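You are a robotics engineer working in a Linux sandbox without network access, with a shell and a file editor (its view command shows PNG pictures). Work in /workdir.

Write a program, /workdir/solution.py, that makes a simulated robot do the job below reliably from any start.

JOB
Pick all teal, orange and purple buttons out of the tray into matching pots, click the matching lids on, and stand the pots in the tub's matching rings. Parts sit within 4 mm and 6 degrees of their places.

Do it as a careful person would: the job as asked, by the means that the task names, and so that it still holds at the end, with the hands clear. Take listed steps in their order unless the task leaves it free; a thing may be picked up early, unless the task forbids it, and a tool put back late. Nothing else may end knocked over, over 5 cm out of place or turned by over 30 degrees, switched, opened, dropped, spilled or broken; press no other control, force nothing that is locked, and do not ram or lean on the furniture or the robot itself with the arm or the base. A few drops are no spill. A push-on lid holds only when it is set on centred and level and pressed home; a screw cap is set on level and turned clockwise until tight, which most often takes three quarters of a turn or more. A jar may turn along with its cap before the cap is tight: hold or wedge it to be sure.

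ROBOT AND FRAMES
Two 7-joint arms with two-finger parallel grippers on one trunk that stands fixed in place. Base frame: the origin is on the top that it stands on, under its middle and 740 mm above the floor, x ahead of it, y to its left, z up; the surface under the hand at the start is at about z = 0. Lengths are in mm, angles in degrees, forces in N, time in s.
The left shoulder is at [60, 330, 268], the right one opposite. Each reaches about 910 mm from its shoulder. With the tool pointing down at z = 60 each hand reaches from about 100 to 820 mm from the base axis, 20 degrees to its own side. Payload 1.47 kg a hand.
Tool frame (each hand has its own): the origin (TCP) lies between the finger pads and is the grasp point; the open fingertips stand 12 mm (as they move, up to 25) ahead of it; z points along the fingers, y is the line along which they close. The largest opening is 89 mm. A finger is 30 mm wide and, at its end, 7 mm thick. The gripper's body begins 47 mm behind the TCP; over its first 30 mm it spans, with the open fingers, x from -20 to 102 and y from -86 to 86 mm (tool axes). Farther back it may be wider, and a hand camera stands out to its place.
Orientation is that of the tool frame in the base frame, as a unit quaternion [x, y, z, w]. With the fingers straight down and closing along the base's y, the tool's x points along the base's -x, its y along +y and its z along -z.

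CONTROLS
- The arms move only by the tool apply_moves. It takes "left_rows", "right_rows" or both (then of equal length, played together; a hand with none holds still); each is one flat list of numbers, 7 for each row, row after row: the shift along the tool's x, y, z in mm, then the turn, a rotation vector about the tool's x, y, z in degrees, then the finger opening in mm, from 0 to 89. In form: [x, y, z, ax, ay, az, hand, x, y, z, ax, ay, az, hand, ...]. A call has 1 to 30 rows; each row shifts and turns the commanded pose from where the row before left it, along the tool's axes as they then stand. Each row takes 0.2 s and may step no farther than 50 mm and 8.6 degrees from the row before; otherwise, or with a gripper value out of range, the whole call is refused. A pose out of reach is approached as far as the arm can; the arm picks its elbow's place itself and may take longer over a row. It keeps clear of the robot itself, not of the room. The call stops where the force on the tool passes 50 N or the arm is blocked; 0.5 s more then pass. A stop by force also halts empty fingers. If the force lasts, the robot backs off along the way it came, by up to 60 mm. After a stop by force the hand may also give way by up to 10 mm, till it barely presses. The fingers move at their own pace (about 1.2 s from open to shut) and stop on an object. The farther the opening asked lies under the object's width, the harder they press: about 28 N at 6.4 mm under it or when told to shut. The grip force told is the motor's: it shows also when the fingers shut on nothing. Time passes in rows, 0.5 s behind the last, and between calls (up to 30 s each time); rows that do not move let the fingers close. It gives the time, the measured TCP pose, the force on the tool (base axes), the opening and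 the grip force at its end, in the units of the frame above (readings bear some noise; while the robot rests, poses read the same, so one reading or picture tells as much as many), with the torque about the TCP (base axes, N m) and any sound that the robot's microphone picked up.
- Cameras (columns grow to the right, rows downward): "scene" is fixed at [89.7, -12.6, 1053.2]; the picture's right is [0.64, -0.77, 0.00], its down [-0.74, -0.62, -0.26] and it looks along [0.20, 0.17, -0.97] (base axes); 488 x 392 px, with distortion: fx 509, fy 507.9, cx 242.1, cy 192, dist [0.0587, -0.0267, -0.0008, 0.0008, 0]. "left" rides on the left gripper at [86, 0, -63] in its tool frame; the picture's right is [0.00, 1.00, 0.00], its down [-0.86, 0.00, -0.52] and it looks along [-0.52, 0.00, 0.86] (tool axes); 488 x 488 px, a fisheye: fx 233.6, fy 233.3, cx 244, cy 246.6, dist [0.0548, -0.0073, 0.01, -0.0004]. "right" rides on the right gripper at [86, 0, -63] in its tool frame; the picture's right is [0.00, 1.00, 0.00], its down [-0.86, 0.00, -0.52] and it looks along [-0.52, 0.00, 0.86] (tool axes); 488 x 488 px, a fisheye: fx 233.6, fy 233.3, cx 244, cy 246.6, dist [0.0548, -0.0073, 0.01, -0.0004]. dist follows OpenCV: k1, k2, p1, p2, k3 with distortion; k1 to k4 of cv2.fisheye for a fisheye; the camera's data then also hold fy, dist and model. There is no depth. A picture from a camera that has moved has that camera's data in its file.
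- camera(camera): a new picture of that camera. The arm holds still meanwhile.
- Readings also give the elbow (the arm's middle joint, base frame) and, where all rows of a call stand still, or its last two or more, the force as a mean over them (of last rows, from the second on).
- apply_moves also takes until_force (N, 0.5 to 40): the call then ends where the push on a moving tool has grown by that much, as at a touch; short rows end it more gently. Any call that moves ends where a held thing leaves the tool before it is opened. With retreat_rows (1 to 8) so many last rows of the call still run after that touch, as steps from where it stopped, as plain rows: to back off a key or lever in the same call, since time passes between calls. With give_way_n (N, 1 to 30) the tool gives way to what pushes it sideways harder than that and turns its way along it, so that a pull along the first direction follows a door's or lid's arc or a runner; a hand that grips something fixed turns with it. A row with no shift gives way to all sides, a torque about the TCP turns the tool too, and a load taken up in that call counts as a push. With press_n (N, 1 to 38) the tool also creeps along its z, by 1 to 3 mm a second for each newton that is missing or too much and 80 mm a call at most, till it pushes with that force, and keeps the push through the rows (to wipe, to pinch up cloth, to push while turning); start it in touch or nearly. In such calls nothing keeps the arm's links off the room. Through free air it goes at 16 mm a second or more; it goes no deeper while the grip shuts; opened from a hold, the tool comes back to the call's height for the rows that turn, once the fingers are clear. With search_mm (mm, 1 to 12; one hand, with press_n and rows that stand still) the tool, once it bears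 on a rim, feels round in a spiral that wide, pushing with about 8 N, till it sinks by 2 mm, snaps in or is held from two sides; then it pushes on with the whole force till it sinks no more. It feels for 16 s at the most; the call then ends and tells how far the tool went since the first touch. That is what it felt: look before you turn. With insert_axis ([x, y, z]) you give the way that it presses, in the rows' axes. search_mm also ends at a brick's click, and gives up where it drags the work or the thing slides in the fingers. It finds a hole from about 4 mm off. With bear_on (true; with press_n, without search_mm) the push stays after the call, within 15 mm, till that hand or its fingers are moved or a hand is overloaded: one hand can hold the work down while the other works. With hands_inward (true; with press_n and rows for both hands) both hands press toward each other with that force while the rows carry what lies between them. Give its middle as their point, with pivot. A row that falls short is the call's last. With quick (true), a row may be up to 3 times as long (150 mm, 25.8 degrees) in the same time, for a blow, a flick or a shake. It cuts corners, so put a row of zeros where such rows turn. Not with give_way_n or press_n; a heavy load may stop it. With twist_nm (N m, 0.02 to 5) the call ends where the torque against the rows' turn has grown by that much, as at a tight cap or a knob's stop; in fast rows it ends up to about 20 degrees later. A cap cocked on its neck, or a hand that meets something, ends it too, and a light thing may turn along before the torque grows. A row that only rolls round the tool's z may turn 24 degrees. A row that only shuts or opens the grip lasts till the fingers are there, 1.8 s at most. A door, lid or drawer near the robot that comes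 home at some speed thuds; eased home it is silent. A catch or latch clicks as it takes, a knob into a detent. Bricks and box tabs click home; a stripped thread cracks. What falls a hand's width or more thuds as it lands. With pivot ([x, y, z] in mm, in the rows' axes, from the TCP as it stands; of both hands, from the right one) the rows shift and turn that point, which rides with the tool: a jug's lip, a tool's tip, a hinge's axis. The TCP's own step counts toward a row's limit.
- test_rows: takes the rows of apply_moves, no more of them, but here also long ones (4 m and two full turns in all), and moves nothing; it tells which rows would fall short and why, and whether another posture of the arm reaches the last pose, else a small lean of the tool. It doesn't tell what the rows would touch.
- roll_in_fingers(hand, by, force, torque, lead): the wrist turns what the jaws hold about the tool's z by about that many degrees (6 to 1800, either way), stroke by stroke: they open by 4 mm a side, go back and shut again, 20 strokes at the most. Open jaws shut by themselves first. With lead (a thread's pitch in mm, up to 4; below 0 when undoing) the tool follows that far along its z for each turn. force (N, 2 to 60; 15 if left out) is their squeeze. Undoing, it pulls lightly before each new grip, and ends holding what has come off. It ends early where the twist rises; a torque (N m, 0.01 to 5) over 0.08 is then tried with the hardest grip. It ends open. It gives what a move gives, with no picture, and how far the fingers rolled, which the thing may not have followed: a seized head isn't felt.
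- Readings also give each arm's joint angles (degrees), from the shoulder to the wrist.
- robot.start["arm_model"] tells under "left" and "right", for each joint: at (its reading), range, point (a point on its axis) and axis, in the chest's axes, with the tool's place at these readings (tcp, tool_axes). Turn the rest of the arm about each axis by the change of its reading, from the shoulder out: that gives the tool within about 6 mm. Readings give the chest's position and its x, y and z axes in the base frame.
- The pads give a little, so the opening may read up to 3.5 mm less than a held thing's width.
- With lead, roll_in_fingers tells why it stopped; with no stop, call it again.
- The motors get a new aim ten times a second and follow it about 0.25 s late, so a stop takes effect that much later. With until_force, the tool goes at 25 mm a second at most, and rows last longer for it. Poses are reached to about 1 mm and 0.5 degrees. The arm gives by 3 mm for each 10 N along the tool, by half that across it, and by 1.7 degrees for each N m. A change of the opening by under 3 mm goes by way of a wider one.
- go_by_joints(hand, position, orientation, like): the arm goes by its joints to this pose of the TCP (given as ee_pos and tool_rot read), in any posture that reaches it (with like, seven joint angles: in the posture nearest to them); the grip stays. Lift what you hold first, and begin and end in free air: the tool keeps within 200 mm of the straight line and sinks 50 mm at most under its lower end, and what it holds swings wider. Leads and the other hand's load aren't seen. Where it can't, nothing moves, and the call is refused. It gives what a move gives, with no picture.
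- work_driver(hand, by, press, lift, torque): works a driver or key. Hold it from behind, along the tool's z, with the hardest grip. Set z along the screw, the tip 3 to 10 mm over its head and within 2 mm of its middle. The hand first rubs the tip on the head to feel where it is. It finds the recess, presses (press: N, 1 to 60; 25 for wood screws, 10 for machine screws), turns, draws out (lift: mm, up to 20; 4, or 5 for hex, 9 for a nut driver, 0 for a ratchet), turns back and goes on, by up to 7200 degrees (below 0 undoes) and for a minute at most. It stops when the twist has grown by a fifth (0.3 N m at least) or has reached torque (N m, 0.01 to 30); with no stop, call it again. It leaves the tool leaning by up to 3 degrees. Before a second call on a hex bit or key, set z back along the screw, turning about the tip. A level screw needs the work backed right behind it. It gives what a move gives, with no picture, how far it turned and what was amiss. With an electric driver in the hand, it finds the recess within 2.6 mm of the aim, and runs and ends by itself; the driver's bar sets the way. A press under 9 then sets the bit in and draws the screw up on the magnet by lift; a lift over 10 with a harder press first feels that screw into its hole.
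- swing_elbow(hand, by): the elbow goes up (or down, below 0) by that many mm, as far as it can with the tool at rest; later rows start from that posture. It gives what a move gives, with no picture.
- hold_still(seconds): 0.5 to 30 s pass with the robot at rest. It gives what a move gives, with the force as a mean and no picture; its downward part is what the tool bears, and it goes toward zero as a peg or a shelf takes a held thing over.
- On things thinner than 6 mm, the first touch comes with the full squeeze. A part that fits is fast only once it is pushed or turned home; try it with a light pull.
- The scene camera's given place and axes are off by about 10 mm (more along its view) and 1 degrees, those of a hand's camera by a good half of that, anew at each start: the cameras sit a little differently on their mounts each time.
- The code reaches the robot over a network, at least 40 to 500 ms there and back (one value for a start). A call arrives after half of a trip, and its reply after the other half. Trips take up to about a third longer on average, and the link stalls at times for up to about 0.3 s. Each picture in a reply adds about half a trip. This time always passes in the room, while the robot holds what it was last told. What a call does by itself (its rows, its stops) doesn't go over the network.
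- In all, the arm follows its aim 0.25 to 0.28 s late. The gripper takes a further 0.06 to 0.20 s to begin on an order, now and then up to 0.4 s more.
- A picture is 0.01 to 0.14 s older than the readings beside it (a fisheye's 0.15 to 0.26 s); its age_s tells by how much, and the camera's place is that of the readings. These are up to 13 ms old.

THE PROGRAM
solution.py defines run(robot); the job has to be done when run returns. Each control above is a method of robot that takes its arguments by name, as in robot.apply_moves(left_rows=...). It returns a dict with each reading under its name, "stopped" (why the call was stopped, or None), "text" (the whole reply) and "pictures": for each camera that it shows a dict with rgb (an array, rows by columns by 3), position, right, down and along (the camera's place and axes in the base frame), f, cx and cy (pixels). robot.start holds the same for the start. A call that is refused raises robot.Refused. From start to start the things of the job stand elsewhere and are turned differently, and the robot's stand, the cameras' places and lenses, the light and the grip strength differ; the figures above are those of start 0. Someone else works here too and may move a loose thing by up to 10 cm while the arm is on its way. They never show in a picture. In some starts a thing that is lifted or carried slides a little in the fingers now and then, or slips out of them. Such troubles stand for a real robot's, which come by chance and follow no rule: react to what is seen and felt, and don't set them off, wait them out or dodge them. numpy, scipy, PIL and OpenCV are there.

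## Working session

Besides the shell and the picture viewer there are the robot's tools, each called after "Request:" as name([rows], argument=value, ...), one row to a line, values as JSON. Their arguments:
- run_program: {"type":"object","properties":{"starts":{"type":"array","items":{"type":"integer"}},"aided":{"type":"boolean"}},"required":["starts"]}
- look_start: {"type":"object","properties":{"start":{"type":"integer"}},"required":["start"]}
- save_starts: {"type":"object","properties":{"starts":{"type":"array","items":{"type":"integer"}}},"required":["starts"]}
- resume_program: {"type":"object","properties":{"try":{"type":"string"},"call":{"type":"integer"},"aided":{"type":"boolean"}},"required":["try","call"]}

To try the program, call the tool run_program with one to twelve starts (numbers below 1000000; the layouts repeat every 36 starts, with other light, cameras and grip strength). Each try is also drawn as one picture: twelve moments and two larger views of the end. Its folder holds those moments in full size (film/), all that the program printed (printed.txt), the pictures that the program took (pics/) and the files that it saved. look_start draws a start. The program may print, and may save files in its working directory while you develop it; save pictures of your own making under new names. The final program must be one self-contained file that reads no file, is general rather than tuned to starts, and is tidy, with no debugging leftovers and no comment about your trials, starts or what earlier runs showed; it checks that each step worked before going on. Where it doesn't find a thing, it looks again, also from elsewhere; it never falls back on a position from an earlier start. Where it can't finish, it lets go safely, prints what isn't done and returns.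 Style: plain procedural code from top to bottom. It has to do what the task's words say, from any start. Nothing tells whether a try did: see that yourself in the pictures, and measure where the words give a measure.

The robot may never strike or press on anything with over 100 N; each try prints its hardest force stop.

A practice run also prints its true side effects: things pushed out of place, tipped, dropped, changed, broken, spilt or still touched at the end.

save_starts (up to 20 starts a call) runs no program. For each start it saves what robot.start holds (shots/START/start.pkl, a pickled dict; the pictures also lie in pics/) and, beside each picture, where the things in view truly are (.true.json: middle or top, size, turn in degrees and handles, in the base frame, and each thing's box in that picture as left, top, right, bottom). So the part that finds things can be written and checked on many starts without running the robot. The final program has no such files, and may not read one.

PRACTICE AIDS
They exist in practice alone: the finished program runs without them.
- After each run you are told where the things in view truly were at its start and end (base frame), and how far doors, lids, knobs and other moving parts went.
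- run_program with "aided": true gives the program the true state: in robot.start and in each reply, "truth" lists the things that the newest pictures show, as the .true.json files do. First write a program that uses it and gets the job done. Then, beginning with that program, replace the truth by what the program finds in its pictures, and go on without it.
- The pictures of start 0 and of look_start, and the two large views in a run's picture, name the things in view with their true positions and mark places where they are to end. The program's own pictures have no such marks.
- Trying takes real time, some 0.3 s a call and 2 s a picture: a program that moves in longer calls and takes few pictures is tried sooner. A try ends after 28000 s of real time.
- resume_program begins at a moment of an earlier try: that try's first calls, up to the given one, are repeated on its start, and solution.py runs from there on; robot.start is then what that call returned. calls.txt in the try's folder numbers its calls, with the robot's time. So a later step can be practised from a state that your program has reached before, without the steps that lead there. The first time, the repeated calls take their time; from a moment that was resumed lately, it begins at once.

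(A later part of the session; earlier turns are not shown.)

```bash
cd /workdir && wc -l src/*.py && cat src/a_head.py src/b_see.py
```

```text
  139 src/a_head.py
  392 src/b_see.py
  273 src/c_move.py
  320 src/d_job.py
   36 src/z_dev.py
 1160 total
"""Sort buttons into pots, click the lids on and stand the pots in the tub's rings.

Everything is found in pictures of the hand camera, whose mount is first calibrated on the
tub's rings. A pose is [x, y, z, heading, lean]: the heading is the side on which the camera
rides, and a positive lean points the fingers toward that side.
"""
import cv2
import numpy as np
from scipy.optimize import least_squares
from scipy.spatial.transform import Rotation

ORDER = {"teal": 4, "orange": 4, "purple": 3}
# Middle hue, half width of the hue window and usual saturation.
PAINT = {"teal": (166, 16, 0.70), "orange": (28, 11, 0.80), "purple": (255, 22, 0.48),
         "pink": (330, 18, 0.70)}
BASE = {"left": np.array([60.0, 330.0]), "right": np.array([60.0, -330.0])}
BENCH = (10, 690, -520, 680)

# Radius and height of each kind of thing; "closed" is a pot with its lid on.
SIZE = {"button": (9.5, 15), "lid": (29.5, 10.5), "pot": (27, 42), "closed": (29.5, 45.5)}
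# Opening on the way in, width when held, and height of the fingertips over the thing's foot.
GRIP = {"button": (32, 18.6, 1.2), "lid": (73, 58.3, 1.2), "pot": (68, 53.5, 16),
        "closed": (72, 58.3, 29)}
RING_TOP, RING_FLOOR, RING_PITCH = 19, 3, 74
TRAY_HALF, TRAY_TOP, TRAY_FLOOR = (79, 123), 16, 4

# Poses from which the camera looks over the bench, and how they vary from round to round.
STATIONS = [(400, 620, 240, 90, 0), (400, 500, 240, 90, 0), (400, 360, 240, 90, 0),
            (400, 220, 240, 90, 0), (400, 80, 240, 90, 0), (400, -60, 240, 90, 0),
            (400, -180, 240, 70, -10), (400, -275, 215, 45, -20), (300, -260, 220, -70, 15),
            (230, -200, 240, -90, 0), (250, -80, 240, -90, 0), (250, 50, 240, -90, 0),
            (250, 190, 240, -90, 0), (280, 330, 240, -90, 0), (250, 470, 240, -90, 0)]
SHIFTS = [(0, 0, 0, 0, 0), (10, 45, -20, -6, 0), (-10, 20, -40, 4, 0)]

state = {}
world = {}


class Trouble(Exception):
    """A step did not go as planned."""


def wrap(angle):
    return (angle + 180) % 360 - 180


def unit(degrees):
    angle = np.radians(degrees)
    return np.stack([np.cos(angle), np.sin(angle)], -1)


def bearing(vector):
    return np.degrees(np.arctan2(vector[..., 1], vector[..., 0]))


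def length(vector):
    return np.linalg.norm(vector, axis=-1)


def at_height(xy, z):
    xy = np.asarray(xy, float)
    return np.concatenate([xy, np.broadcast_to(z, xy.shape[:-1])[..., None]], -1)


def grid(x0, x1, y0, y1, step):
    xs, ys = np.arange(x0, x1 + 1e-6, step), np.arange(y0, y1 + 1e-6, step)
    return np.stack(np.meshgrid(xs, ys, indexing="ij"), -1)


def arc(radius, z, step, half=180, middle=0):
    angles = np.arange(0, 360, step) if half == 180 else np.arange(-half, half + 1, step)
    return at_height(radius * unit(middle + angles), z)


# ---------------------------------------------------------------- solids

def solid(xy, top, radius=0, half=(0, 0), turn=0, slope=0):
    """An upright box with rounded corners, whose front may lean back by slope."""
    return {"xy": np.array(xy, float), "top": top, "radius": radius, "half": half,
            "axes": np.array([unit(turn), unit(turn + 90)]).T, "slope": slope}


def gap_to(solids, points):
    """Distance from each point to the nearest of the solids, at most 60 mm."""
    gap = np.full(points.shape[:-1], 60.0)
    if not gap.size:
        return gap
    flat = points.reshape(-1, 3)
    low, high = flat.min(0), flat.max(0)
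    for s in solids:
        away = length(s["xy"] - np.clip(s["xy"], low[:2], high[:2]))
        if away > 60 + s["radius"] + np.hypot(*s["half"]) or low[2] > s["top"] + 60:
            continue
        local = (points[..., :2] - s["xy"]) @ s["axes"]
        u, z = local[..., 0], points[..., 2]
        du = np.maximum(u, s["slope"] * z - u) - s["half"][0]
        dv = np.abs(local[..., 1]) - s["half"][1]
        side = np.hypot(np.maximum(du, 0), np.maximum(dv, 0)) - s["radius"]
        side += np.minimum(np.maximum(du, dv), 0)
        gap = np.minimum(gap, np.maximum(side, z - s["top"]))
    return gap


def tip_ahead(opening):
    return np.interp(opening, [0, 19, 32, 45, 60, 72, 89], [24.6, 25, 25, 23.8, 21.2, 18.3, 12.2])


def box_points(x0, x1, y0, y1, z0, z1, step):
    lines = [np.linspace(a, b, int(np.ceil((b - a) / step)) + 1)
             for a, b in ((x0, x1), (y0, y1), (z0, z1))]
    points = np.stack(np.meshgrid(*lines), -1).reshape(-1, 3)
    return points[((points == (x0, y0, z0)) | (points == (x1, y1, z1))).any(1)]


def finger_parts(opening):
    """Points on the tip, shank and knuckle of both fingers, in tool axes."""
    y, z = opening / 2, tip_ahead(opening)
    parts = [box_points(-15, 15, y, y + 7, z - 20, z, 7.5),
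             box_points(-15, 15, y, y + 13, z - 42, z - 20, 15),
             box_points(-18, 18, y, y + 28, z - 60, z - 42, 18)]
    return parts + [p * (1, -1, 1) for p in parts]


def hand_points(opening):
    """Points on the fingers, knuckles, body, camera and wrist, in tool axes."""
    wide = max(opening / 2 + 42, 66)
    return np.vstack(finger_parts(opening) + [
        box_points(-20, 20, -wide, wide, -77, tip_ahead(opening) - 60, 24),
        box_points(-40, 40, -64, 64, -160, -60, 40),
        box_points(62, 106, -22, 22, -90, -44, 23),
        box_points(-50, 50, -50, 50, -320, -160, 55)])


def thing_points(kind):
    """Points on the outside of a thing, from the middle of its foot."""
    radius, top = SIZE[kind]
    return np.vstack([arc(radius, 0, 20), arc(radius, top, 20), arc(radius / 2, 0, 90)])


# ---------------------------------------------------------------- pictures

def mount_view(view, mount):
    """Set a view's camera pose from the reported one and the mount's correction."""
    view["eye"] = view["told_eye"] + view["told_axes"] @ mount[:3]
    view["axes"] = view["told_axes"] @ Rotation.from_rotvec(mount[3:], degrees=True).as_matrix()


def lens(view, angle):
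    q, k = np.minimum(angle * angle, 2.0), view["k"]
    return 1 + q * (k[0] + q * (k[1] + q * (k[2] + q * k[3])))


def project(view, points):
    d = (points - view["eye"]) @ view["axes"]
    off = length(d[..., :2]) + 1e-9
    angle = np.arctan2(off, d[..., 2])
    return view["c"] + view["f"] * d[..., :2] * (angle * lens(view, angle) / off)[..., None]


def rays(view, pixels):
    flat = (pixels - view["c"]) / view["f"]
    off = length(flat) + 1e-9
    angle = off
    for _ in range(8):
        angle = off / lens(view, angle)
    return at_height(flat * (np.sin(angle) / off)[..., None], np.cos(angle)) @ view["axes"].T


def on_level(view, pixels, z):
    d = rays(view, pixels)
    reach = (z - view["eye"][2]) / np.minimum(d[..., 2], -0.05)
    return view["eye"][:2] + d[..., :2] * reach[..., None]


def sample(image, pixels):
    count = pixels.size // 2
    padded = np.zeros((count // 1000 + 1, 1000, 2), np.float32)
    padded.reshape(-1, 2)[:count] = pixels.reshape(-1, 2)
    return cv2.remap(image, padded, None, cv2.INTER_LINEAR).ravel()[:count].reshape(pixels.shape[:-1])


def in_sight(view, pixels):
    return sample(view["clear"], pixels) > 250


def mask_view(view):
    """Mark the pixels that show the bench, not the hand, its load or something tall."""
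    rows, cols = view["grey"].shape
    pixels = grid(1.5, cols, 1.5, rows, 4).transpose(1, 0, 2)
    levels = np.arange(50, min(view["eye"][2], 320), 14)[:, None, None]
    tall = [s for s in world["fixed"] if s["top"] > 50]
    hidden = (gap_to(tall, at_height(on_level(view, pixels, levels), levels)) < 0).any(0)
    hidden |= (length(pixels - view["c"]) > 258) | (pixels[..., 1] > 0.83 * rows)
    hidden = cv2.resize(hidden.astype(np.uint8), (cols, rows), interpolation=cv2.INTER_NEAREST)
    for part in view["own"]:
        cv2.fillConvexPoly(hidden, cv2.convexHull(project(view, part).astype(np.int32)), 1)
    view["clear"] = 255 - 255 * cv2.dilate(hidden, np.ones((9, 9), np.uint8))


def make_view(picture, hand, own):
    """A picture with its camera, and how strongly each pixel bears each paint."""
    rgb = np.asarray(picture["rgb"], np.float32)
    axes = np.array([picture["right"], picture["down"], picture["along"]], float).T
    view = {"hand": hand, "own": own, "told_eye": np.array(picture["position"], float),
            "told_axes": Rotation.from_matrix(axes).as_matrix(), "k": picture["dist"],
            "f": np.array([picture["f"], picture["fy"]]),
            "c": np.array([picture["cx"], picture["cy"]]), "grey": rgb.mean(2)}
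    hue = cv2.cvtColor(rgb / 255, cv2.COLOR_RGB2HSV)[..., 0]
    top = rgb.max(2)
    saturation = (top - rgb.min(2)) / (top + 6)
    for colour, (middle, window, usual) in PAINT.items():
        view[colour] = np.clip(2 * (1.3 - np.abs(hue - middle) / window), 0, 1) * saturation / usual
    view["black"] = np.clip((95 - top) / 50, 0, 1) * (saturation < 0.4)
    mount_view(view, world["mount"].get(hand, np.zeros(6)))
    mask_view(view)
    return view


# ---------------------------------------------------------------- finding things

# With x toward the camera: points that a thing's paint covers, and points that it leaves free.
PATTERN = {
    "button": (np.vstack([arc(2, 8, 120), arc(6, 7, 45)]), arc(17, 7, 30)),
    "lid": (np.vstack([arc(12, 10.5, 60), arc(25, 10.5, 20)]),
            np.vstack([arc(36, 0, 20, 80), arc(36, 10.5, 20, 80, 180)])),
    "closed": (np.vstack([arc(12, 45.5, 60), arc(25, 45.5, 20)]), arc(35, 45.5, 11, 110, 180)),
    "ring": (arc(32.1, RING_TOP, 12), np.vstack([arc(20, RING_TOP, 30), arc(40, RING_TOP, 30)])),
    "pot": (np.vstack([arc(27, 19, 12, 48), arc(27, 31, 12, 48)]),
            np.vstack([arc(27, 6, 12, 48), arc(27, 44, 12, 48)]))}
# One painted point of each kind: how far toward the camera from its middle, and how high.
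ANCHOR = {"button": (0, 7), "lid": (0, 10.5), "closed": (0, 45.5), "ring": (32.1, RING_TOP),
          "pot": (27, 31)}
# Arcs of the paint's outline, with 1 where the paint lies inside the arc and -1 where outside.
OUTLINE = {
    "button": [(arc(9.3, 5.5, 10, 80), 1), (arc(9.3, 10, 10, 80, 180), 1)],
    "lid": [(arc(29.3, 0, 5, 80), 1), (arc(29.3, 10.5, 5, 85, 180), 1)],
    "closed": [(arc(29.3, 45.5, 5, 95, 180), 1)],
    "ring": [(arc(34.5, RING_TOP, 6), 1), (arc(29.7, RING_TOP, 6), -1)],
    "pot": [(arc(27, 15, 3, 54), 1), (arc(27, 35, 3, 54), -1)]}


def facing(view, xy, points, floor):
    toward = view["eye"][:2] - xy
    toward = (toward / (length(toward)[..., None] + 1e-9))[..., None, :]
    across = toward[..., ::-1] * (-1, 1)
    return at_height(xy[..., None, :] + points[:, :1] * toward + points[:, 1:2] * across,
                     points[:, 2] + np.asarray(floor)[..., None])


def match(view, kind, colour, xy, floor=0, share=0.75):
    """How well such a thing at xy fits a view, and the weight that this view deserves there."""
    off = length(view["eye"][:2] - xy)
    slant = np.degrees(np.arctan2(off, view["eye"][2] - ANCHOR[kind][1]))
    seen = (slant < 62) & (slant > (22 if kind == "pot" else -1))
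    means = []
    for points in PATTERN[kind]:
        pixels = project(view, facing(view, xy, points, floor))
        ok = in_sight(view, pixels)
        painted = np.clip(2.5 * sample(view[colour], pixels) - 0.6, 0, 1)
        means.append((painted * ok).sum(-1) / np.maximum(ok.sum(-1), 1))
        seen = seen & (ok.mean(-1) > share)
    return means[0] - means[1], seen / np.hypot(off, view["eye"][2])


def agreement(views, kind, colour, xy, floor=0):
    """The views' mean fit of such a thing at xy, and how many of them see that place."""
    fits, weights = np.array([match(v, kind, colour, xy, floor) for v in views]).swapaxes(0, 1)
    return (fits * weights).sum(0) / (weights.sum(0) + 1e-12), (weights > 0).sum(0)


def peaks(places, scores, least, apart):
    best = []
    for i in np.argsort(-scores):
        if scores[i] < least:
            break
        if all(length(places[i] - xy) > apart for xy, _ in best):
            best.append((places[i], scores[i]))
    return best


def on_bench(xy):
    x, y = xy[..., 0], xy[..., 1]
    return (x > BENCH[0]) & (x < BENCH[1]) & (y > BENCH[2]) & (y < BENCH[3])


def spot(view, kind, colour, least):
    """Places where one view shows such a thing, the best first."""
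    pixels = np.argwhere((view[colour] > 0.45) & (view["clear"] > 0))[:, ::-1].astype(float)
    forward, z = ANCHOR[kind]
    xy = on_level(view, pixels, z)
    xy = xy - forward * unit(bearing(view["eye"][:2] - xy))
    xy = 2 * np.unique(np.round(xy[on_bench(xy)] / 2), axis=0)
    if not len(xy):
        return []
    fit, weight = match(view, kind, colour, xy)
    return peaks(xy, fit * (weight > 0), least, 14 if kind == "button" else 30)


def search(views, kind, colour, least):
    """Places where the views agree on such a thing, the best first."""
    seeds = [hit for view in views for hit in spot(view, kind, colour, 0.4)]
    if not seeds:
        return []
    seeds = peaks(np.array([xy for xy, _ in seeds]), np.array([fit for _, fit in seeds]), 0, 5)
    xy = np.vstack([xy + grid(-4, 4, -4, 4, 2).reshape(-1, 2) for xy, _ in seeds])
    fit, count = agreement(views, kind, colour, xy, floor_under(kind, xy))
    return peaks(xy, fit - 0.1 * (count < min(2, len(views))), least, 14 if kind == "button" else 30)


def edge_points(view, kind, colour, xy, floor, reach):
    """Pixels on the paint's outline near where it is expected: column, row, height, radius."""
    steps = np.arange(-reach - 1, reach + 1.01, 0.25)
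    found = []
    for points, side in OUTLINE[kind]:
        radius = length(points[0, :2])
        points = facing(view, xy, points, floor)
        outward = at_height((points[:, :2] - xy) / radius, 0)
        pixels = project(view, points[:, None] + outward[:, None] * steps[:, None])
        paint = sample(view[colour], pixels)
        drop = side * (paint[:, :-8] - paint[:, 8:])
        steepest = drop.max(1, keepdims=True)
        near = np.abs(np.arange(drop.shape[1]) - drop.argmax(1)[:, None]) <= 6
        weight = np.clip(drop - 0.6 * steepest, 0, None) * near
        off = (weight * steps[4:-4]).sum(1) / (weight.sum(1) + 1e-9)
        ok = in_sight(view, pixels).all(1) & (steepest[:, 0] > 0.2) & (np.abs(off) < reach - 0.3)
        edge = project(view, points + outward * off[:, None])
        found.append(np.c_[edge, points[:, 2], np.full(len(points), radius)][ok])
    return np.vstack(found)


def refine(views, kind, colour, xy, floor=0):
    """The middle of a thing from its outline, and the share of the outline that bears it out."""
    views = [v for v in views if match(v, kind, colour, xy, floor, 0.3)[1] > 0]
    share = 0
    for reach in (5, 4, 2.5):
        edges = [edge_points(v, kind, colour, xy, floor, reach) for v in views]
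        if sum(map(len, edges)) < 12:
            return xy, 0
        points = np.vstack([on_level(v, e[:, :2], e[:, 2]) for v, e in zip(views, edges)])
        radii = np.vstack(edges)[:, 3]
        fit = least_squares(lambda c: length(points - c) - radii, xy, loss="cauchy", f_scale=0.8)
        xy = fit.x
        share = (np.abs(fit.fun) < 1.2).sum() / (len(views) * sum(len(p) for p, _ in OUTLINE[kind]))
    return xy, share


def calibrate(views):
    """Fit the camera's mount so that all views agree on the three rings. True if that worked."""
    hand, sightings, rings = views[0]["hand"], [], []
    for i, colour in enumerate(ORDER):
        hits = [(v, xy) for v in views for xy, _ in spot(v, "ring", colour, 0.45)[:1]]
        if len(hits) < 2:
            return False
        rings.append(np.median([xy for _, xy in hits], axis=0))
        sightings += [(v, i, colour, xy) for v, xy in hits if length(xy - rings[i]) < 30]

    def residuals(x, edges):
        for view in views:
            mount_view(view, x[:6])
        middles = x[6:12].reshape(3, 2)
        spacing = np.sort(length(middles - np.roll(middles, 1, 0))) - RING_PITCH * np.array([1, 1, 2])
        terms = [x[:3] / 20, x[3:6] / 2, np.tile(spacing, 40)]
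        for view, i, e in edges:
            off = length(on_level(view, e[:, :2], e[:, 2]) - middles[i]) - e[:, 3]
            scale = 250 / length(view["eye"] - at_height(middles[i], RING_TOP))
            terms.append(off * scale - x[12 + i] * np.sign(e[:, 3] - 32))
        return np.concatenate(terms)

    # The unknowns: the mount, the rings' middles and how much wider each ring's paint looks.
    x = np.r_[world["mount"].get(hand, np.zeros(6)), np.ravel(rings), 0, 0, 0]
    for reach in (4, 2):
        edges = [(v, i, edge_points(v, "ring", colour, xy, 0, reach)) for v, i, colour, xy in sightings]
        x = least_squares(residuals, x, loss="soft_l1", f_scale=0.4, args=(edges,)).x
        misfit = np.median(np.abs(residuals(x, edges)))
        sightings = [(v, i, colour, x[6 + 2 * i:8 + 2 * i]) for v in views for i, colour in enumerate(ORDER)
                     if match(v, "ring", colour, x[6 + 2 * i:8 + 2 * i])[1] > 0]
    log("calibrate", hand, x[:6].round(1), "misfit", round(misfit, 2), len(sightings))  #D
    if misfit > 0.5:
        return False
    world["mount"][hand] = x[:6]
    world["rings"] = dict(zip(ORDER, x[6:12].reshape(3, 2)))
    return True


# ---------------------------------------------------------------- the room

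def feature_cloud(views):
    """Points in space on which at least three views agree."""
    sift, features, cloud = cv2.SIFT_create(contrastThreshold=0.015, edgeThreshold=12), [], []
    for view in views:
        large = cv2.resize(view["grey"].astype(np.uint8), None, fx=2, fy=2, interpolation=cv2.INTER_CUBIC)
        keys, marks = sift.detectAndCompute(large, cv2.resize(view["clear"], large.shape[::-1]))
        if len(keys) > 5:
            pixels = np.array([key.pt for key in keys]) / 2 - 0.375
            features.append((view["eye"], rays(view, pixels), np.sqrt(marks / marks.sum(1, keepdims=True))))
    for eye, own, own_marks in features:
        depths = []
        for other_eye, other, other_marks in features:
            shift = other_eye - eye
            if not 30 < length(shift) < 330:
                continue
            normal = np.cross(shift, own)
            likeness = own_marks @ other_marks.T
            on_line = likeness * (np.abs(normal @ other.T) < 0.006 * length(normal)[:, None])
            partner = other[on_line.argmax(1)]
            cosine = (own * partner).sum(1)
            depth = (own @ shift - cosine * (partner @ shift)) / (1 - cosine ** 2 + 1e-9)
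            ok = (on_line.max(1) > np.maximum(0.85, likeness.max(1) - 0.03)) & (depth > 60) & (cosine < 0.99)
            depths.append(np.where(ok, depth, np.nan))
        if len(depths) > 1:
            depths = np.sort(np.array(depths).T, 1)
            same = np.diff(depths, axis=1) < 0.03 * depths[:, 1:]
            depth = depths[np.arange(len(own)), same.argmax(1)]
            cloud.append((eye + own * depth[:, None])[same.any(1)])
    return np.vstack(cloud + [np.zeros((0, 3))])


def find_panels(views):
    """Cards and stands that lean back from the robot, as solids."""
    cloud = feature_cloud(views)
    cloud = cloud[(cloud[:, 2] > 28) & (cloud[:, 2] < 300) & (cloud[:, 0] < BENCH[1])]
    cloud = cloud[cloud[:, 0] > np.mean([xy[0] for xy in world["rings"].values()])]
    panels = []
    while len(cloud) >= 20 and len(panels) < 3:
        best = (0,)
        for turn in np.arange(-30, 31, 2):
            for slope in np.arange(0.1, 0.7, 0.04):
                foot = np.sort(cloud[:, :2] @ unit(turn) - slope * cloud[:, 2])
                count = np.searchsorted(foot, foot + 8) - np.arange(len(foot))
                best = max(best, (count.max() - abs(turn) / 10, turn, slope, foot[count.argmax()] + 4))
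        _, turn, slope, foot = best
        depth = cloud[:, :2] @ unit(turn) - slope * cloud[:, 2] - foot
        along = cloud[:, :2] @ unit(turn + 90)
        runs = np.sort(along[np.abs(depth) < 5])
        runs = runs[np.searchsorted(runs, runs + 20) - np.searchsorted(runs, runs - 20) > 3]
        run = max(np.split(runs, np.flatnonzero(np.diff(runs) > 90) + 1), key=len)
        if len(run) < 20:
            break
        left, right = run[-1] + 22, run[0] - 22
        middle = (foot + 95) * unit(turn) + (left + right) / 2 * unit(turn + 90)
        panels.append(solid(middle, 280, 0, (100, (left - right) / 2), turn, slope))
        log("panel", len(run), "turn", turn, "slope", round(slope, 2), "foot", round(foot), round(right), round(left))  #D
        cloud = cloud[(along > left + 20) | (along < right - 20)]
    return panels


def overhead(views, places, z, feature):
    """The weighted mean over the views of a feature, on a grid of places at height z."""
    total, weights = 0, 1e-12
    for view in views:
        pixels = project(view, at_height(places, z))
        ok = cv2.erode(in_sight(view, pixels).astype(np.uint8), np.ones((9, 9), np.uint8))
        weight = ok / (1 + (length(places - view["eye"][:2]) / 250) ** 4)
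        total, weights = total + weight * feature(view, pixels), weights + weight
    return (total / weights).astype(np.float32)


def ridges(view, pixels):
    shade = np.log(sample(view["grey"], pixels) + 20)
    return np.clip(shade - cv2.GaussianBlur(shade, (0, 0), 2.5), -0.12, 0.12)


def map_room(views):
    """Find what stays where it is: tall panels, wooden sample boards and the tray."""
    world["fixed"] += find_panels(views)
    for view in views:
        mask_view(view)
    step = 1.5
    places = grid(*BENCH, step)
    wood = overhead(views, places, 10, lambda view, pixels: sample(view["orange"], pixels)) > 0.33
    wood = cv2.morphologyEx(wood.astype(np.uint8), cv2.MORPH_OPEN, np.ones((9, 9), np.uint8))
    for contour in cv2.findContours(wood, cv2.RETR_EXTERNAL, cv2.CHAIN_APPROX_NONE)[0]:
        outline = places[contour[:, 0, 1], contour[:, 0, 0]].astype(np.float32)
        middle, size, turn = cv2.minAreaRect(outline)
        if max(size) > 130 and min(size) > 40:
            world["fixed"].append(solid(middle, 24, 2, np.array(size) / 2, turn))
            log("board", np.round(middle), np.round(size), round(turn))  #D
    ridge = overhead(views, places, TRAY_TOP - 1, ridges)
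    best = (-1,)
    for turn in np.arange(-90, 90, 1.5):
        rim = solid((0, 0), 99, 10, np.array(TRAY_HALF) - 10, turn)
        kernel = np.abs(gap_to([rim], at_height(grid(-150, 150, -150, 150, step), 0))) < 1.3
        fit = cv2.filter2D(ridge, -1, kernel.astype(np.float32) / kernel.sum(), borderType=cv2.BORDER_CONSTANT)
        best = max(best, (fit.max(), turn, fit.argmax()))
    world["tray"] = solid(places.reshape(-1, 2)[best[2]], TRAY_TOP, 0, TRAY_HALF, best[1])
    log("tray", world["tray"]["xy"], best[:2])  #D


def map_plain(views):
    """Note the places where the bench is bare, once the loose things are gone."""
    places = grid(*BENCH, 1.5)
    busy = cv2.blur(overhead(views, places, 5, lambda v, p: np.abs(ridges(v, p))), (5, 5)) > 0.022
    for thing in world["things"]:
        busy &= length(places - thing["xy"]) > SIZE[thing["kind"]][0] + 22
    clear = 1.5 * cv2.distanceTransform(1 - busy.astype(np.uint8), cv2.DIST_L2, 5)
    world["plain"] = places[::4, ::4][clear[::4, ::4] > 34]


def tub():
    ends = sorted(world["rings"].values(), key=lambda xy: xy[1])
    return solid(np.mean(ends, 0), 24, 0, (122, 49), bearing(ends[2] - ends[0]))


def floor_under(kind, xy):
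    """The height of the surface on which such a thing at xy stands."""
    points = at_height(xy, 0)
    floor = np.zeros(points.shape[:-1])
    if kind != "ring" and "tray" in world:
        floor += TRAY_FLOOR * (gap_to([world["tray"]], points) < 0)
        in_ring = np.min([length(xy - ring) for ring in world["rings"].values()], 0) < 22
        floor += np.where(in_ring, RING_FLOOR, RING_TOP) * (gap_to([tub()], points) < 0)
    return floor


def obstacles(*spared):
    """All solids on the bench, but for the spared things."""
    if "tray" not in world:
        return world["fixed"]
    tray = world["tray"]
    turn = bearing(tray["axes"][:, 0])
    solids = world["fixed"] + [tub()]
    for side, (far, wide) in enumerate([TRAY_HALF, TRAY_HALF[::-1]] * 2):
        way = turn + 90 * side
        solids.append(solid(tray["xy"] + far * unit(way), TRAY_TOP, 2.5, (0, wide), way))
    for thing in world["things"]:
        if not any(thing is other for other in spared):
            radius, top = SIZE[thing["kind"]]
            solids.append(solid(thing["xy"], floor_under(thing["kind"], thing["xy"]) + top, radius))
    return solids
```

```bash
cd /workdir && cat src/c_move.py
```

```text
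# ---------------------------------------------------------------- moving

def frame(pose):
    """The position and the tool axes of a pose, or of many."""
    pose = np.asarray(pose, float)
    way, lean = unit(pose[..., 3]), np.radians(pose[..., 4])
    x = at_height(way * np.cos(lean)[..., None], np.sin(lean))
    z = at_height(way * np.sin(lean)[..., None], -np.cos(lean))
    return pose[..., :3], np.stack([x, np.cross(z, x), z], -1)


def measured(hand="left"):
    return np.array(state[hand + "_ee_pos"]), Rotation.from_quat(state[hand + "_tool_rot"]).as_matrix()


def current(hand="left"):
    position, axes = measured(hand)
    return np.r_[position, bearing(axes[:, 1]) + 90, np.degrees(np.arcsin(axes[2, 0]))]


def raised(pose, by):
    return pose + np.array([0, 0, by, 0, 0])


def twist(pose, hand="left"):
    """The heading as seen from the arm's base, which the last joint has to make."""
    return wrap(pose[..., 3] - bearing(pose[..., :2] - BASE[hand]))


def leg(start, goal, step, turn, hand="left"):
    """Poses on a straight line, at most a step and a turn apart, without the start."""
    share = np.linspace(0, 1, 401)
    poses = start + share[:, None] * (goal - start)
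    poses[:, 3] = bearing(poses[:, :2] - BASE[hand])
    poses[:, 3] += twist(start, hand) + share * wrap_within(twist(start, hand), twist(goal, hand))
    change = np.diff(poses, axis=0)
    effort = np.cumsum(np.maximum(length(change[:, :3]) / step, length(wrap(change[:, 3:])) / turn))
    marks = np.linspace(0, effort[-1], max(1, int(np.ceil(effort[-1]))) + 1)[1:-1]
    return np.vstack([poses[np.searchsorted(effort, marks) + 1], goal])


def wrap_within(first, last):
    return wrap(last - first) if abs(wrap(last - first)) < 5 else last - first


def path(corners, step, turn, hand="left"):
    """The poses from where the hand is through all corners, with a pause at each."""
    corners = [current(hand)] + list(corners)
    return np.vstack([np.vstack([leg(a, b, step, turn, hand), b]) for a, b in zip(corners, corners[1:])])


def rows_for(poses, hand="left"):
    rows, (position, axes) = [], measured(hand)
    for next_position, next_axes in zip(*frame(poses)):
        turn = Rotation.from_matrix(axes.T @ next_axes).as_rotvec(degrees=True)
        rows.append([*(next_position - position) @ axes, *turn, state["opening"] if hand == "left" else 89])
        position, axes = next_position, next_axes
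    return np.array(rows)


def play(robot, rows, hand="left", **options):
    """Play rows. True if they all ran; a lost load or an unlooked-for stop is trouble."""
    for first in range(0, len(rows), 30):
        flat = np.ravel(rows[first:first + 30]).astype(float).tolist()
        state.update(robot.apply_moves(**{hand + "_rows": flat}, **options))
        state["heard"] += "".join(line for line in state["text"].splitlines() if "heard" in line)
        trace(hand, len(flat) // 7, options)  #D
        if world["held"] and not gripping():
            raise Trouble("the load slipped from the fingers")
        if state["stopped"]:
            if not options:
                raise Trouble("the arm was stopped: " + state["stopped"])
            return False
    return True


def follow(robot, corners, hand="left", step=44, **options):
    return play(robot, rows_for(path(corners, step, 7.3, hand), hand), hand, **options)


def stay(robot, count=1, **options):
    return play(robot, [[0, 0, 0, 0, 0, 0, state["opening"]]] * count, **options)


def set_fingers(robot, opening):
    state["opening"] = opening
    stay(robot)


def gripping():
    return state["left_gripper_width"] > state["opening"] + 4


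def settle(robot, pose, within):
    """Correct what is left of the way to a pose. False if the hand touched something."""
    for _ in range(2):
        if length(current()[:3] - pose[:3]) > within and not follow(robot, [pose], step=3, until_force=4):
            return False
    return True


def touch_down(robot, pose, slow, within):
    """Go down to a pose, the last part slowly, ending at a touch. Gives the height left."""
    if follow(robot, [raised(pose, slow)], step=10, until_force=4) and settle(robot, raised(pose, slow), within):
        follow(robot, [pose], step=2.5, until_force=3)
    return current()[2] - pose[2]


def rise(robot, height):
    pose = current()
    if pose[2] < height:
        follow(robot, [raised(pose, height - pose[2])], step=25)


def straighten(robot, hand, pose):
    """Go by the joints to a pose in free air, with the elbow above the arm."""
    side = 1 if hand == "right" else -1
    position, axes = frame(pose)
    like = [side * bearing(pose[:2] - BASE[hand]), -20, 0, 125, 0, 75, -side * twist(pose, hand)]
    state.update(robot.go_by_joints(hand=hand, position=position.tolist(), like=list(map(float, like)),
                                    orientation=Rotation.from_matrix(axes).as_quat().tolist()))
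    trace(hand, "joints", {})  #D


def unfold(robot):
    """Bring both arms into a known posture and park the right one high up."""
    for hand in BASE:
        pose = current(hand)
        way, reach = bearing(pose[:2] - BASE[hand]), length(pose[:2] - BASE[hand])
        reach = 440 if hand == "right" and way >= 0 else min(reach, 440)
        xy = BASE[hand] + reach * unit(way)
        follow(robot, [np.r_[xy, 340, pose[3:]]], hand)
        straighten(robot, hand, np.r_[xy, 340, way + 65, 0])
    straighten(robot, "right", np.r_[BASE["right"] + 430 * unit(-5), 400, -5, 0])
    follow(robot, [np.r_[BASE["right"] + 220 * unit(-5), 620, -5, 0]], "right")


# ---------------------------------------------------------------- planning

def reach_margin(poses):
    """How far poses lie within what the left arm can do; negative outside."""
    position, axes = frame(poses)
    wrist, flange = position - 250 * axes[..., 2], position - 200 * axes[..., 2]
    return np.min([702 - length(wrist - at_height(BASE["left"], 268)),
                   length(flange[..., :2] - BASE["left"]) - 176,
                   length(flange[..., :2] - BASE["right"]) - 125,
                   151 - np.abs(twist(poses))], 0)


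def room_at(poses, points, solids):
    """The least gap to the solids at each pose, for points in tool axes."""
    position, axes = frame(poses)
    points = position[:, None] + points @ axes.transpose(0, 2, 1)
    return np.where(points[..., 2].min(1) < -1, -1, gap_to(solids, points).min(1))


def hazards(goal):
    """Where a load must not fall: the tub, the boards and open pots other than the goal."""
    if not world["held"]:
        return []
    pots = [solid(pot["xy"], 99, 27) for pot in things("pot") if length(pot["xy"] - goal[:2]) > 25]
    return world["fixed"] + pots + [tub()]


def routes(goal):
    """Lists of corners on which hand and load get to the goal with room to spare, the best first."""
    start, held = current(), world["held"]
    points = hand_points(max(state["opening"], state["left_gripper_width"]))
    points = np.vstack([points, held["points"]]) if held else points
    solids = obstacles(held["thing"]) if held else obstacles()
    ends, risky = np.array([start, goal]), hazards(goal)
    least_room = min(10, room_at(ends, points, solids).min() - 1)
    least_reach = min(0, reach_margin(ends).min() - 3)
    options = []
    for via in [None, *grid(200, 470, -240, 560, 54).reshape(-1, 2)]:
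        stops = [start[:2], goal[:2]] if via is None else [start[:2], via, goal[:2]]
        cost = 0 if via is None else 30
        for a, b in zip(stops, stops[1:]):
            over = gap_to(risky, at_height(np.linspace(a, b, 40), -99))
            cost += length(b - a) * (1 + 6 * np.clip(1 - over / 35, 0, 1).mean())
        top = max(start[2], goal[2])
        for level in {0, top, top + 35, max(top, 240)}:
            options.append((cost + 8 * max(level - top, 0) + 20 * (level > 0), level, via))
    for _, level, via in sorted(options, key=lambda option: option[0])[:150]:
        corners = [np.r_[end[:2], max(end[2], level), end[3:]] for end in ends]
        if via is not None:
            heading = bearing(via - BASE["left"]) + twist(ends).mean()
            corners.insert(1, np.r_[via, max(level, ends[:, 2].mean()), heading, ends[:, 4].mean()])
        corners = corners[int(level <= start[2]):] + [goal] * int(level > goal[2])
        poses = path(corners, 22, 12)
        if reach_margin(poses).min() >= least_reach and room_at(poses, points, solids).min() >= least_room:
            yield corners


def travel(robot, goal, further=()):
    """Go to the goal on a free route, if the poses beyond it are in reach too. True if it went."""
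    here = current()[None]
    if not world["held"] and abs(state["left_joint angles"][2]) > 22 and reach_margin(here) > 12:
        if room_at(here, hand_points(state["opening"]), obstacles()) > 22:
            straighten(robot, "left", here[0])
    for corners, _ in zip(routes(goal), range(2)):
        poses = path(corners + list(further), 70, 20)
        poses = poses[np.unique(np.linspace(0, len(poses) - 1, 30).round().astype(int))]
        verdict = robot.test_rows(left_rows=rows_for(poses).ravel().tolist())["text"]
        if "every row is in reach" in verdict:
            follow(robot, corners)
            return True
        log("refused", np.round(corners).tolist(), verdict[:260])  #D
    return False


def go_over(robot, poses, costs, opening, height, *spared):
    """Travel to that height over the best of the poses that has room, and give that pose."""
    margin = np.minimum(reach_margin(poses), reach_margin(raised(poses, height)))
    poses, costs, margin = poses[margin > 0], costs[margin > 0], margin[margin > 0]
    room = room_at(poses, hand_points(opening), obstacles(*spared))
    costs = costs - 2 * np.minimum(room, 7) - 0.3 * np.minimum(room, 20) - 0.08 * np.minimum(margin, 45)
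    costs += 0.01 * np.abs(twist(poses) - twist(current()))
    ranked = [i for i in np.argsort(costs) if room[i] > 0.8]
    for i in ranked[:3] + ranked[3::6][:8]:
        if travel(robot, raised(poses[i], height), [poses[i]]):
            log("over", poses[i].round(), "twist", twist(poses[i]).round(), "room", room[i].round(1), "margin", margin[i].round())  #D
            return poses[i]
    raise Trouble("there is no free way for the hand")


def grasps(thing):
    """Poses that grip a thing, and what speaks against each."""
    kind = thing["kind"]
    _, width, tips = GRIP[kind]
    floor = floor_under(kind, thing["xy"])
    if kind in ("button", "lid"):
        choices = [(0, shift) for shift in (0, -4, 4, -8, 8)]
        choices += [(lean, -np.clip(0.45 * lean, -9, 9)) for lean in (-35, -30, -20, -10, 10, 15, 20, 30, 40)]
    else:
        choices = [(0, 0), (0, -5), (0, 5), (-10, 0), (-20, 0), (-30, 0)]
    poses, costs = [], []
    for lean, shift in choices:
        cos, sin = unit(lean)
        z = floor + tips + tip_ahead(width) * cos + 15 * abs(sin)
        ahead = (shift + (z - floor - tips - 5) * sin) / cos
        for heading in range(0, 360, 15):
            poses.append(np.r_[thing["xy"] - ahead * unit(heading), z, heading, lean])
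            costs.append(0.25 * abs(lean) + 0.5 * abs(shift) + (2 if kind == "button" else 9) * (lean != 0))
    return np.array(poses), np.array(costs)


def placings(xy, floor, lean):
    """Poses that hold the load with its foot at that place."""
    held = world["held"]
    poses = np.array([[0, 0, 0, heading, lean] for heading in range(0, 360, 15)], float)
    middle = at_height(xy, floor + SIZE[held["thing"]["kind"]][1] / 2)
    poses[:, :3] = middle - frame(poses)[1] @ held["middle"]
    return poses, np.zeros(len(poses))


def workable(xy, *spared):
    """Whether the upright hand can work on a pot at xy from several sides."""
    poses = np.array([[*xy, 24, heading, 0] for heading in range(0, 360, 15)], float)
    roomy = room_at(raised(poses, 26), hand_points(76), obstacles(*spared)) > 8
    return (roomy & (reach_margin(poses) > 22)).sum() >= 3


def free_spot(near, *spared):
    """The bare and workable place that is nearest to a point."""
    places = world["plain"]
    reach = length(places - BASE["left"])
    places = places[(reach > 215) & (reach < 640) & (places[:, 0] > 90) & (places[:, 0] < 480)]
    places = places[gap_to(obstacles(*spared) + [world["tray"]], at_height(places, -99)) > 44]
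    for xy in places[np.argsort(length(places - near))][:600:4]:
        if workable(xy, *spared):
            return xy
    raise Trouble("there is no clear place on the bench")
```

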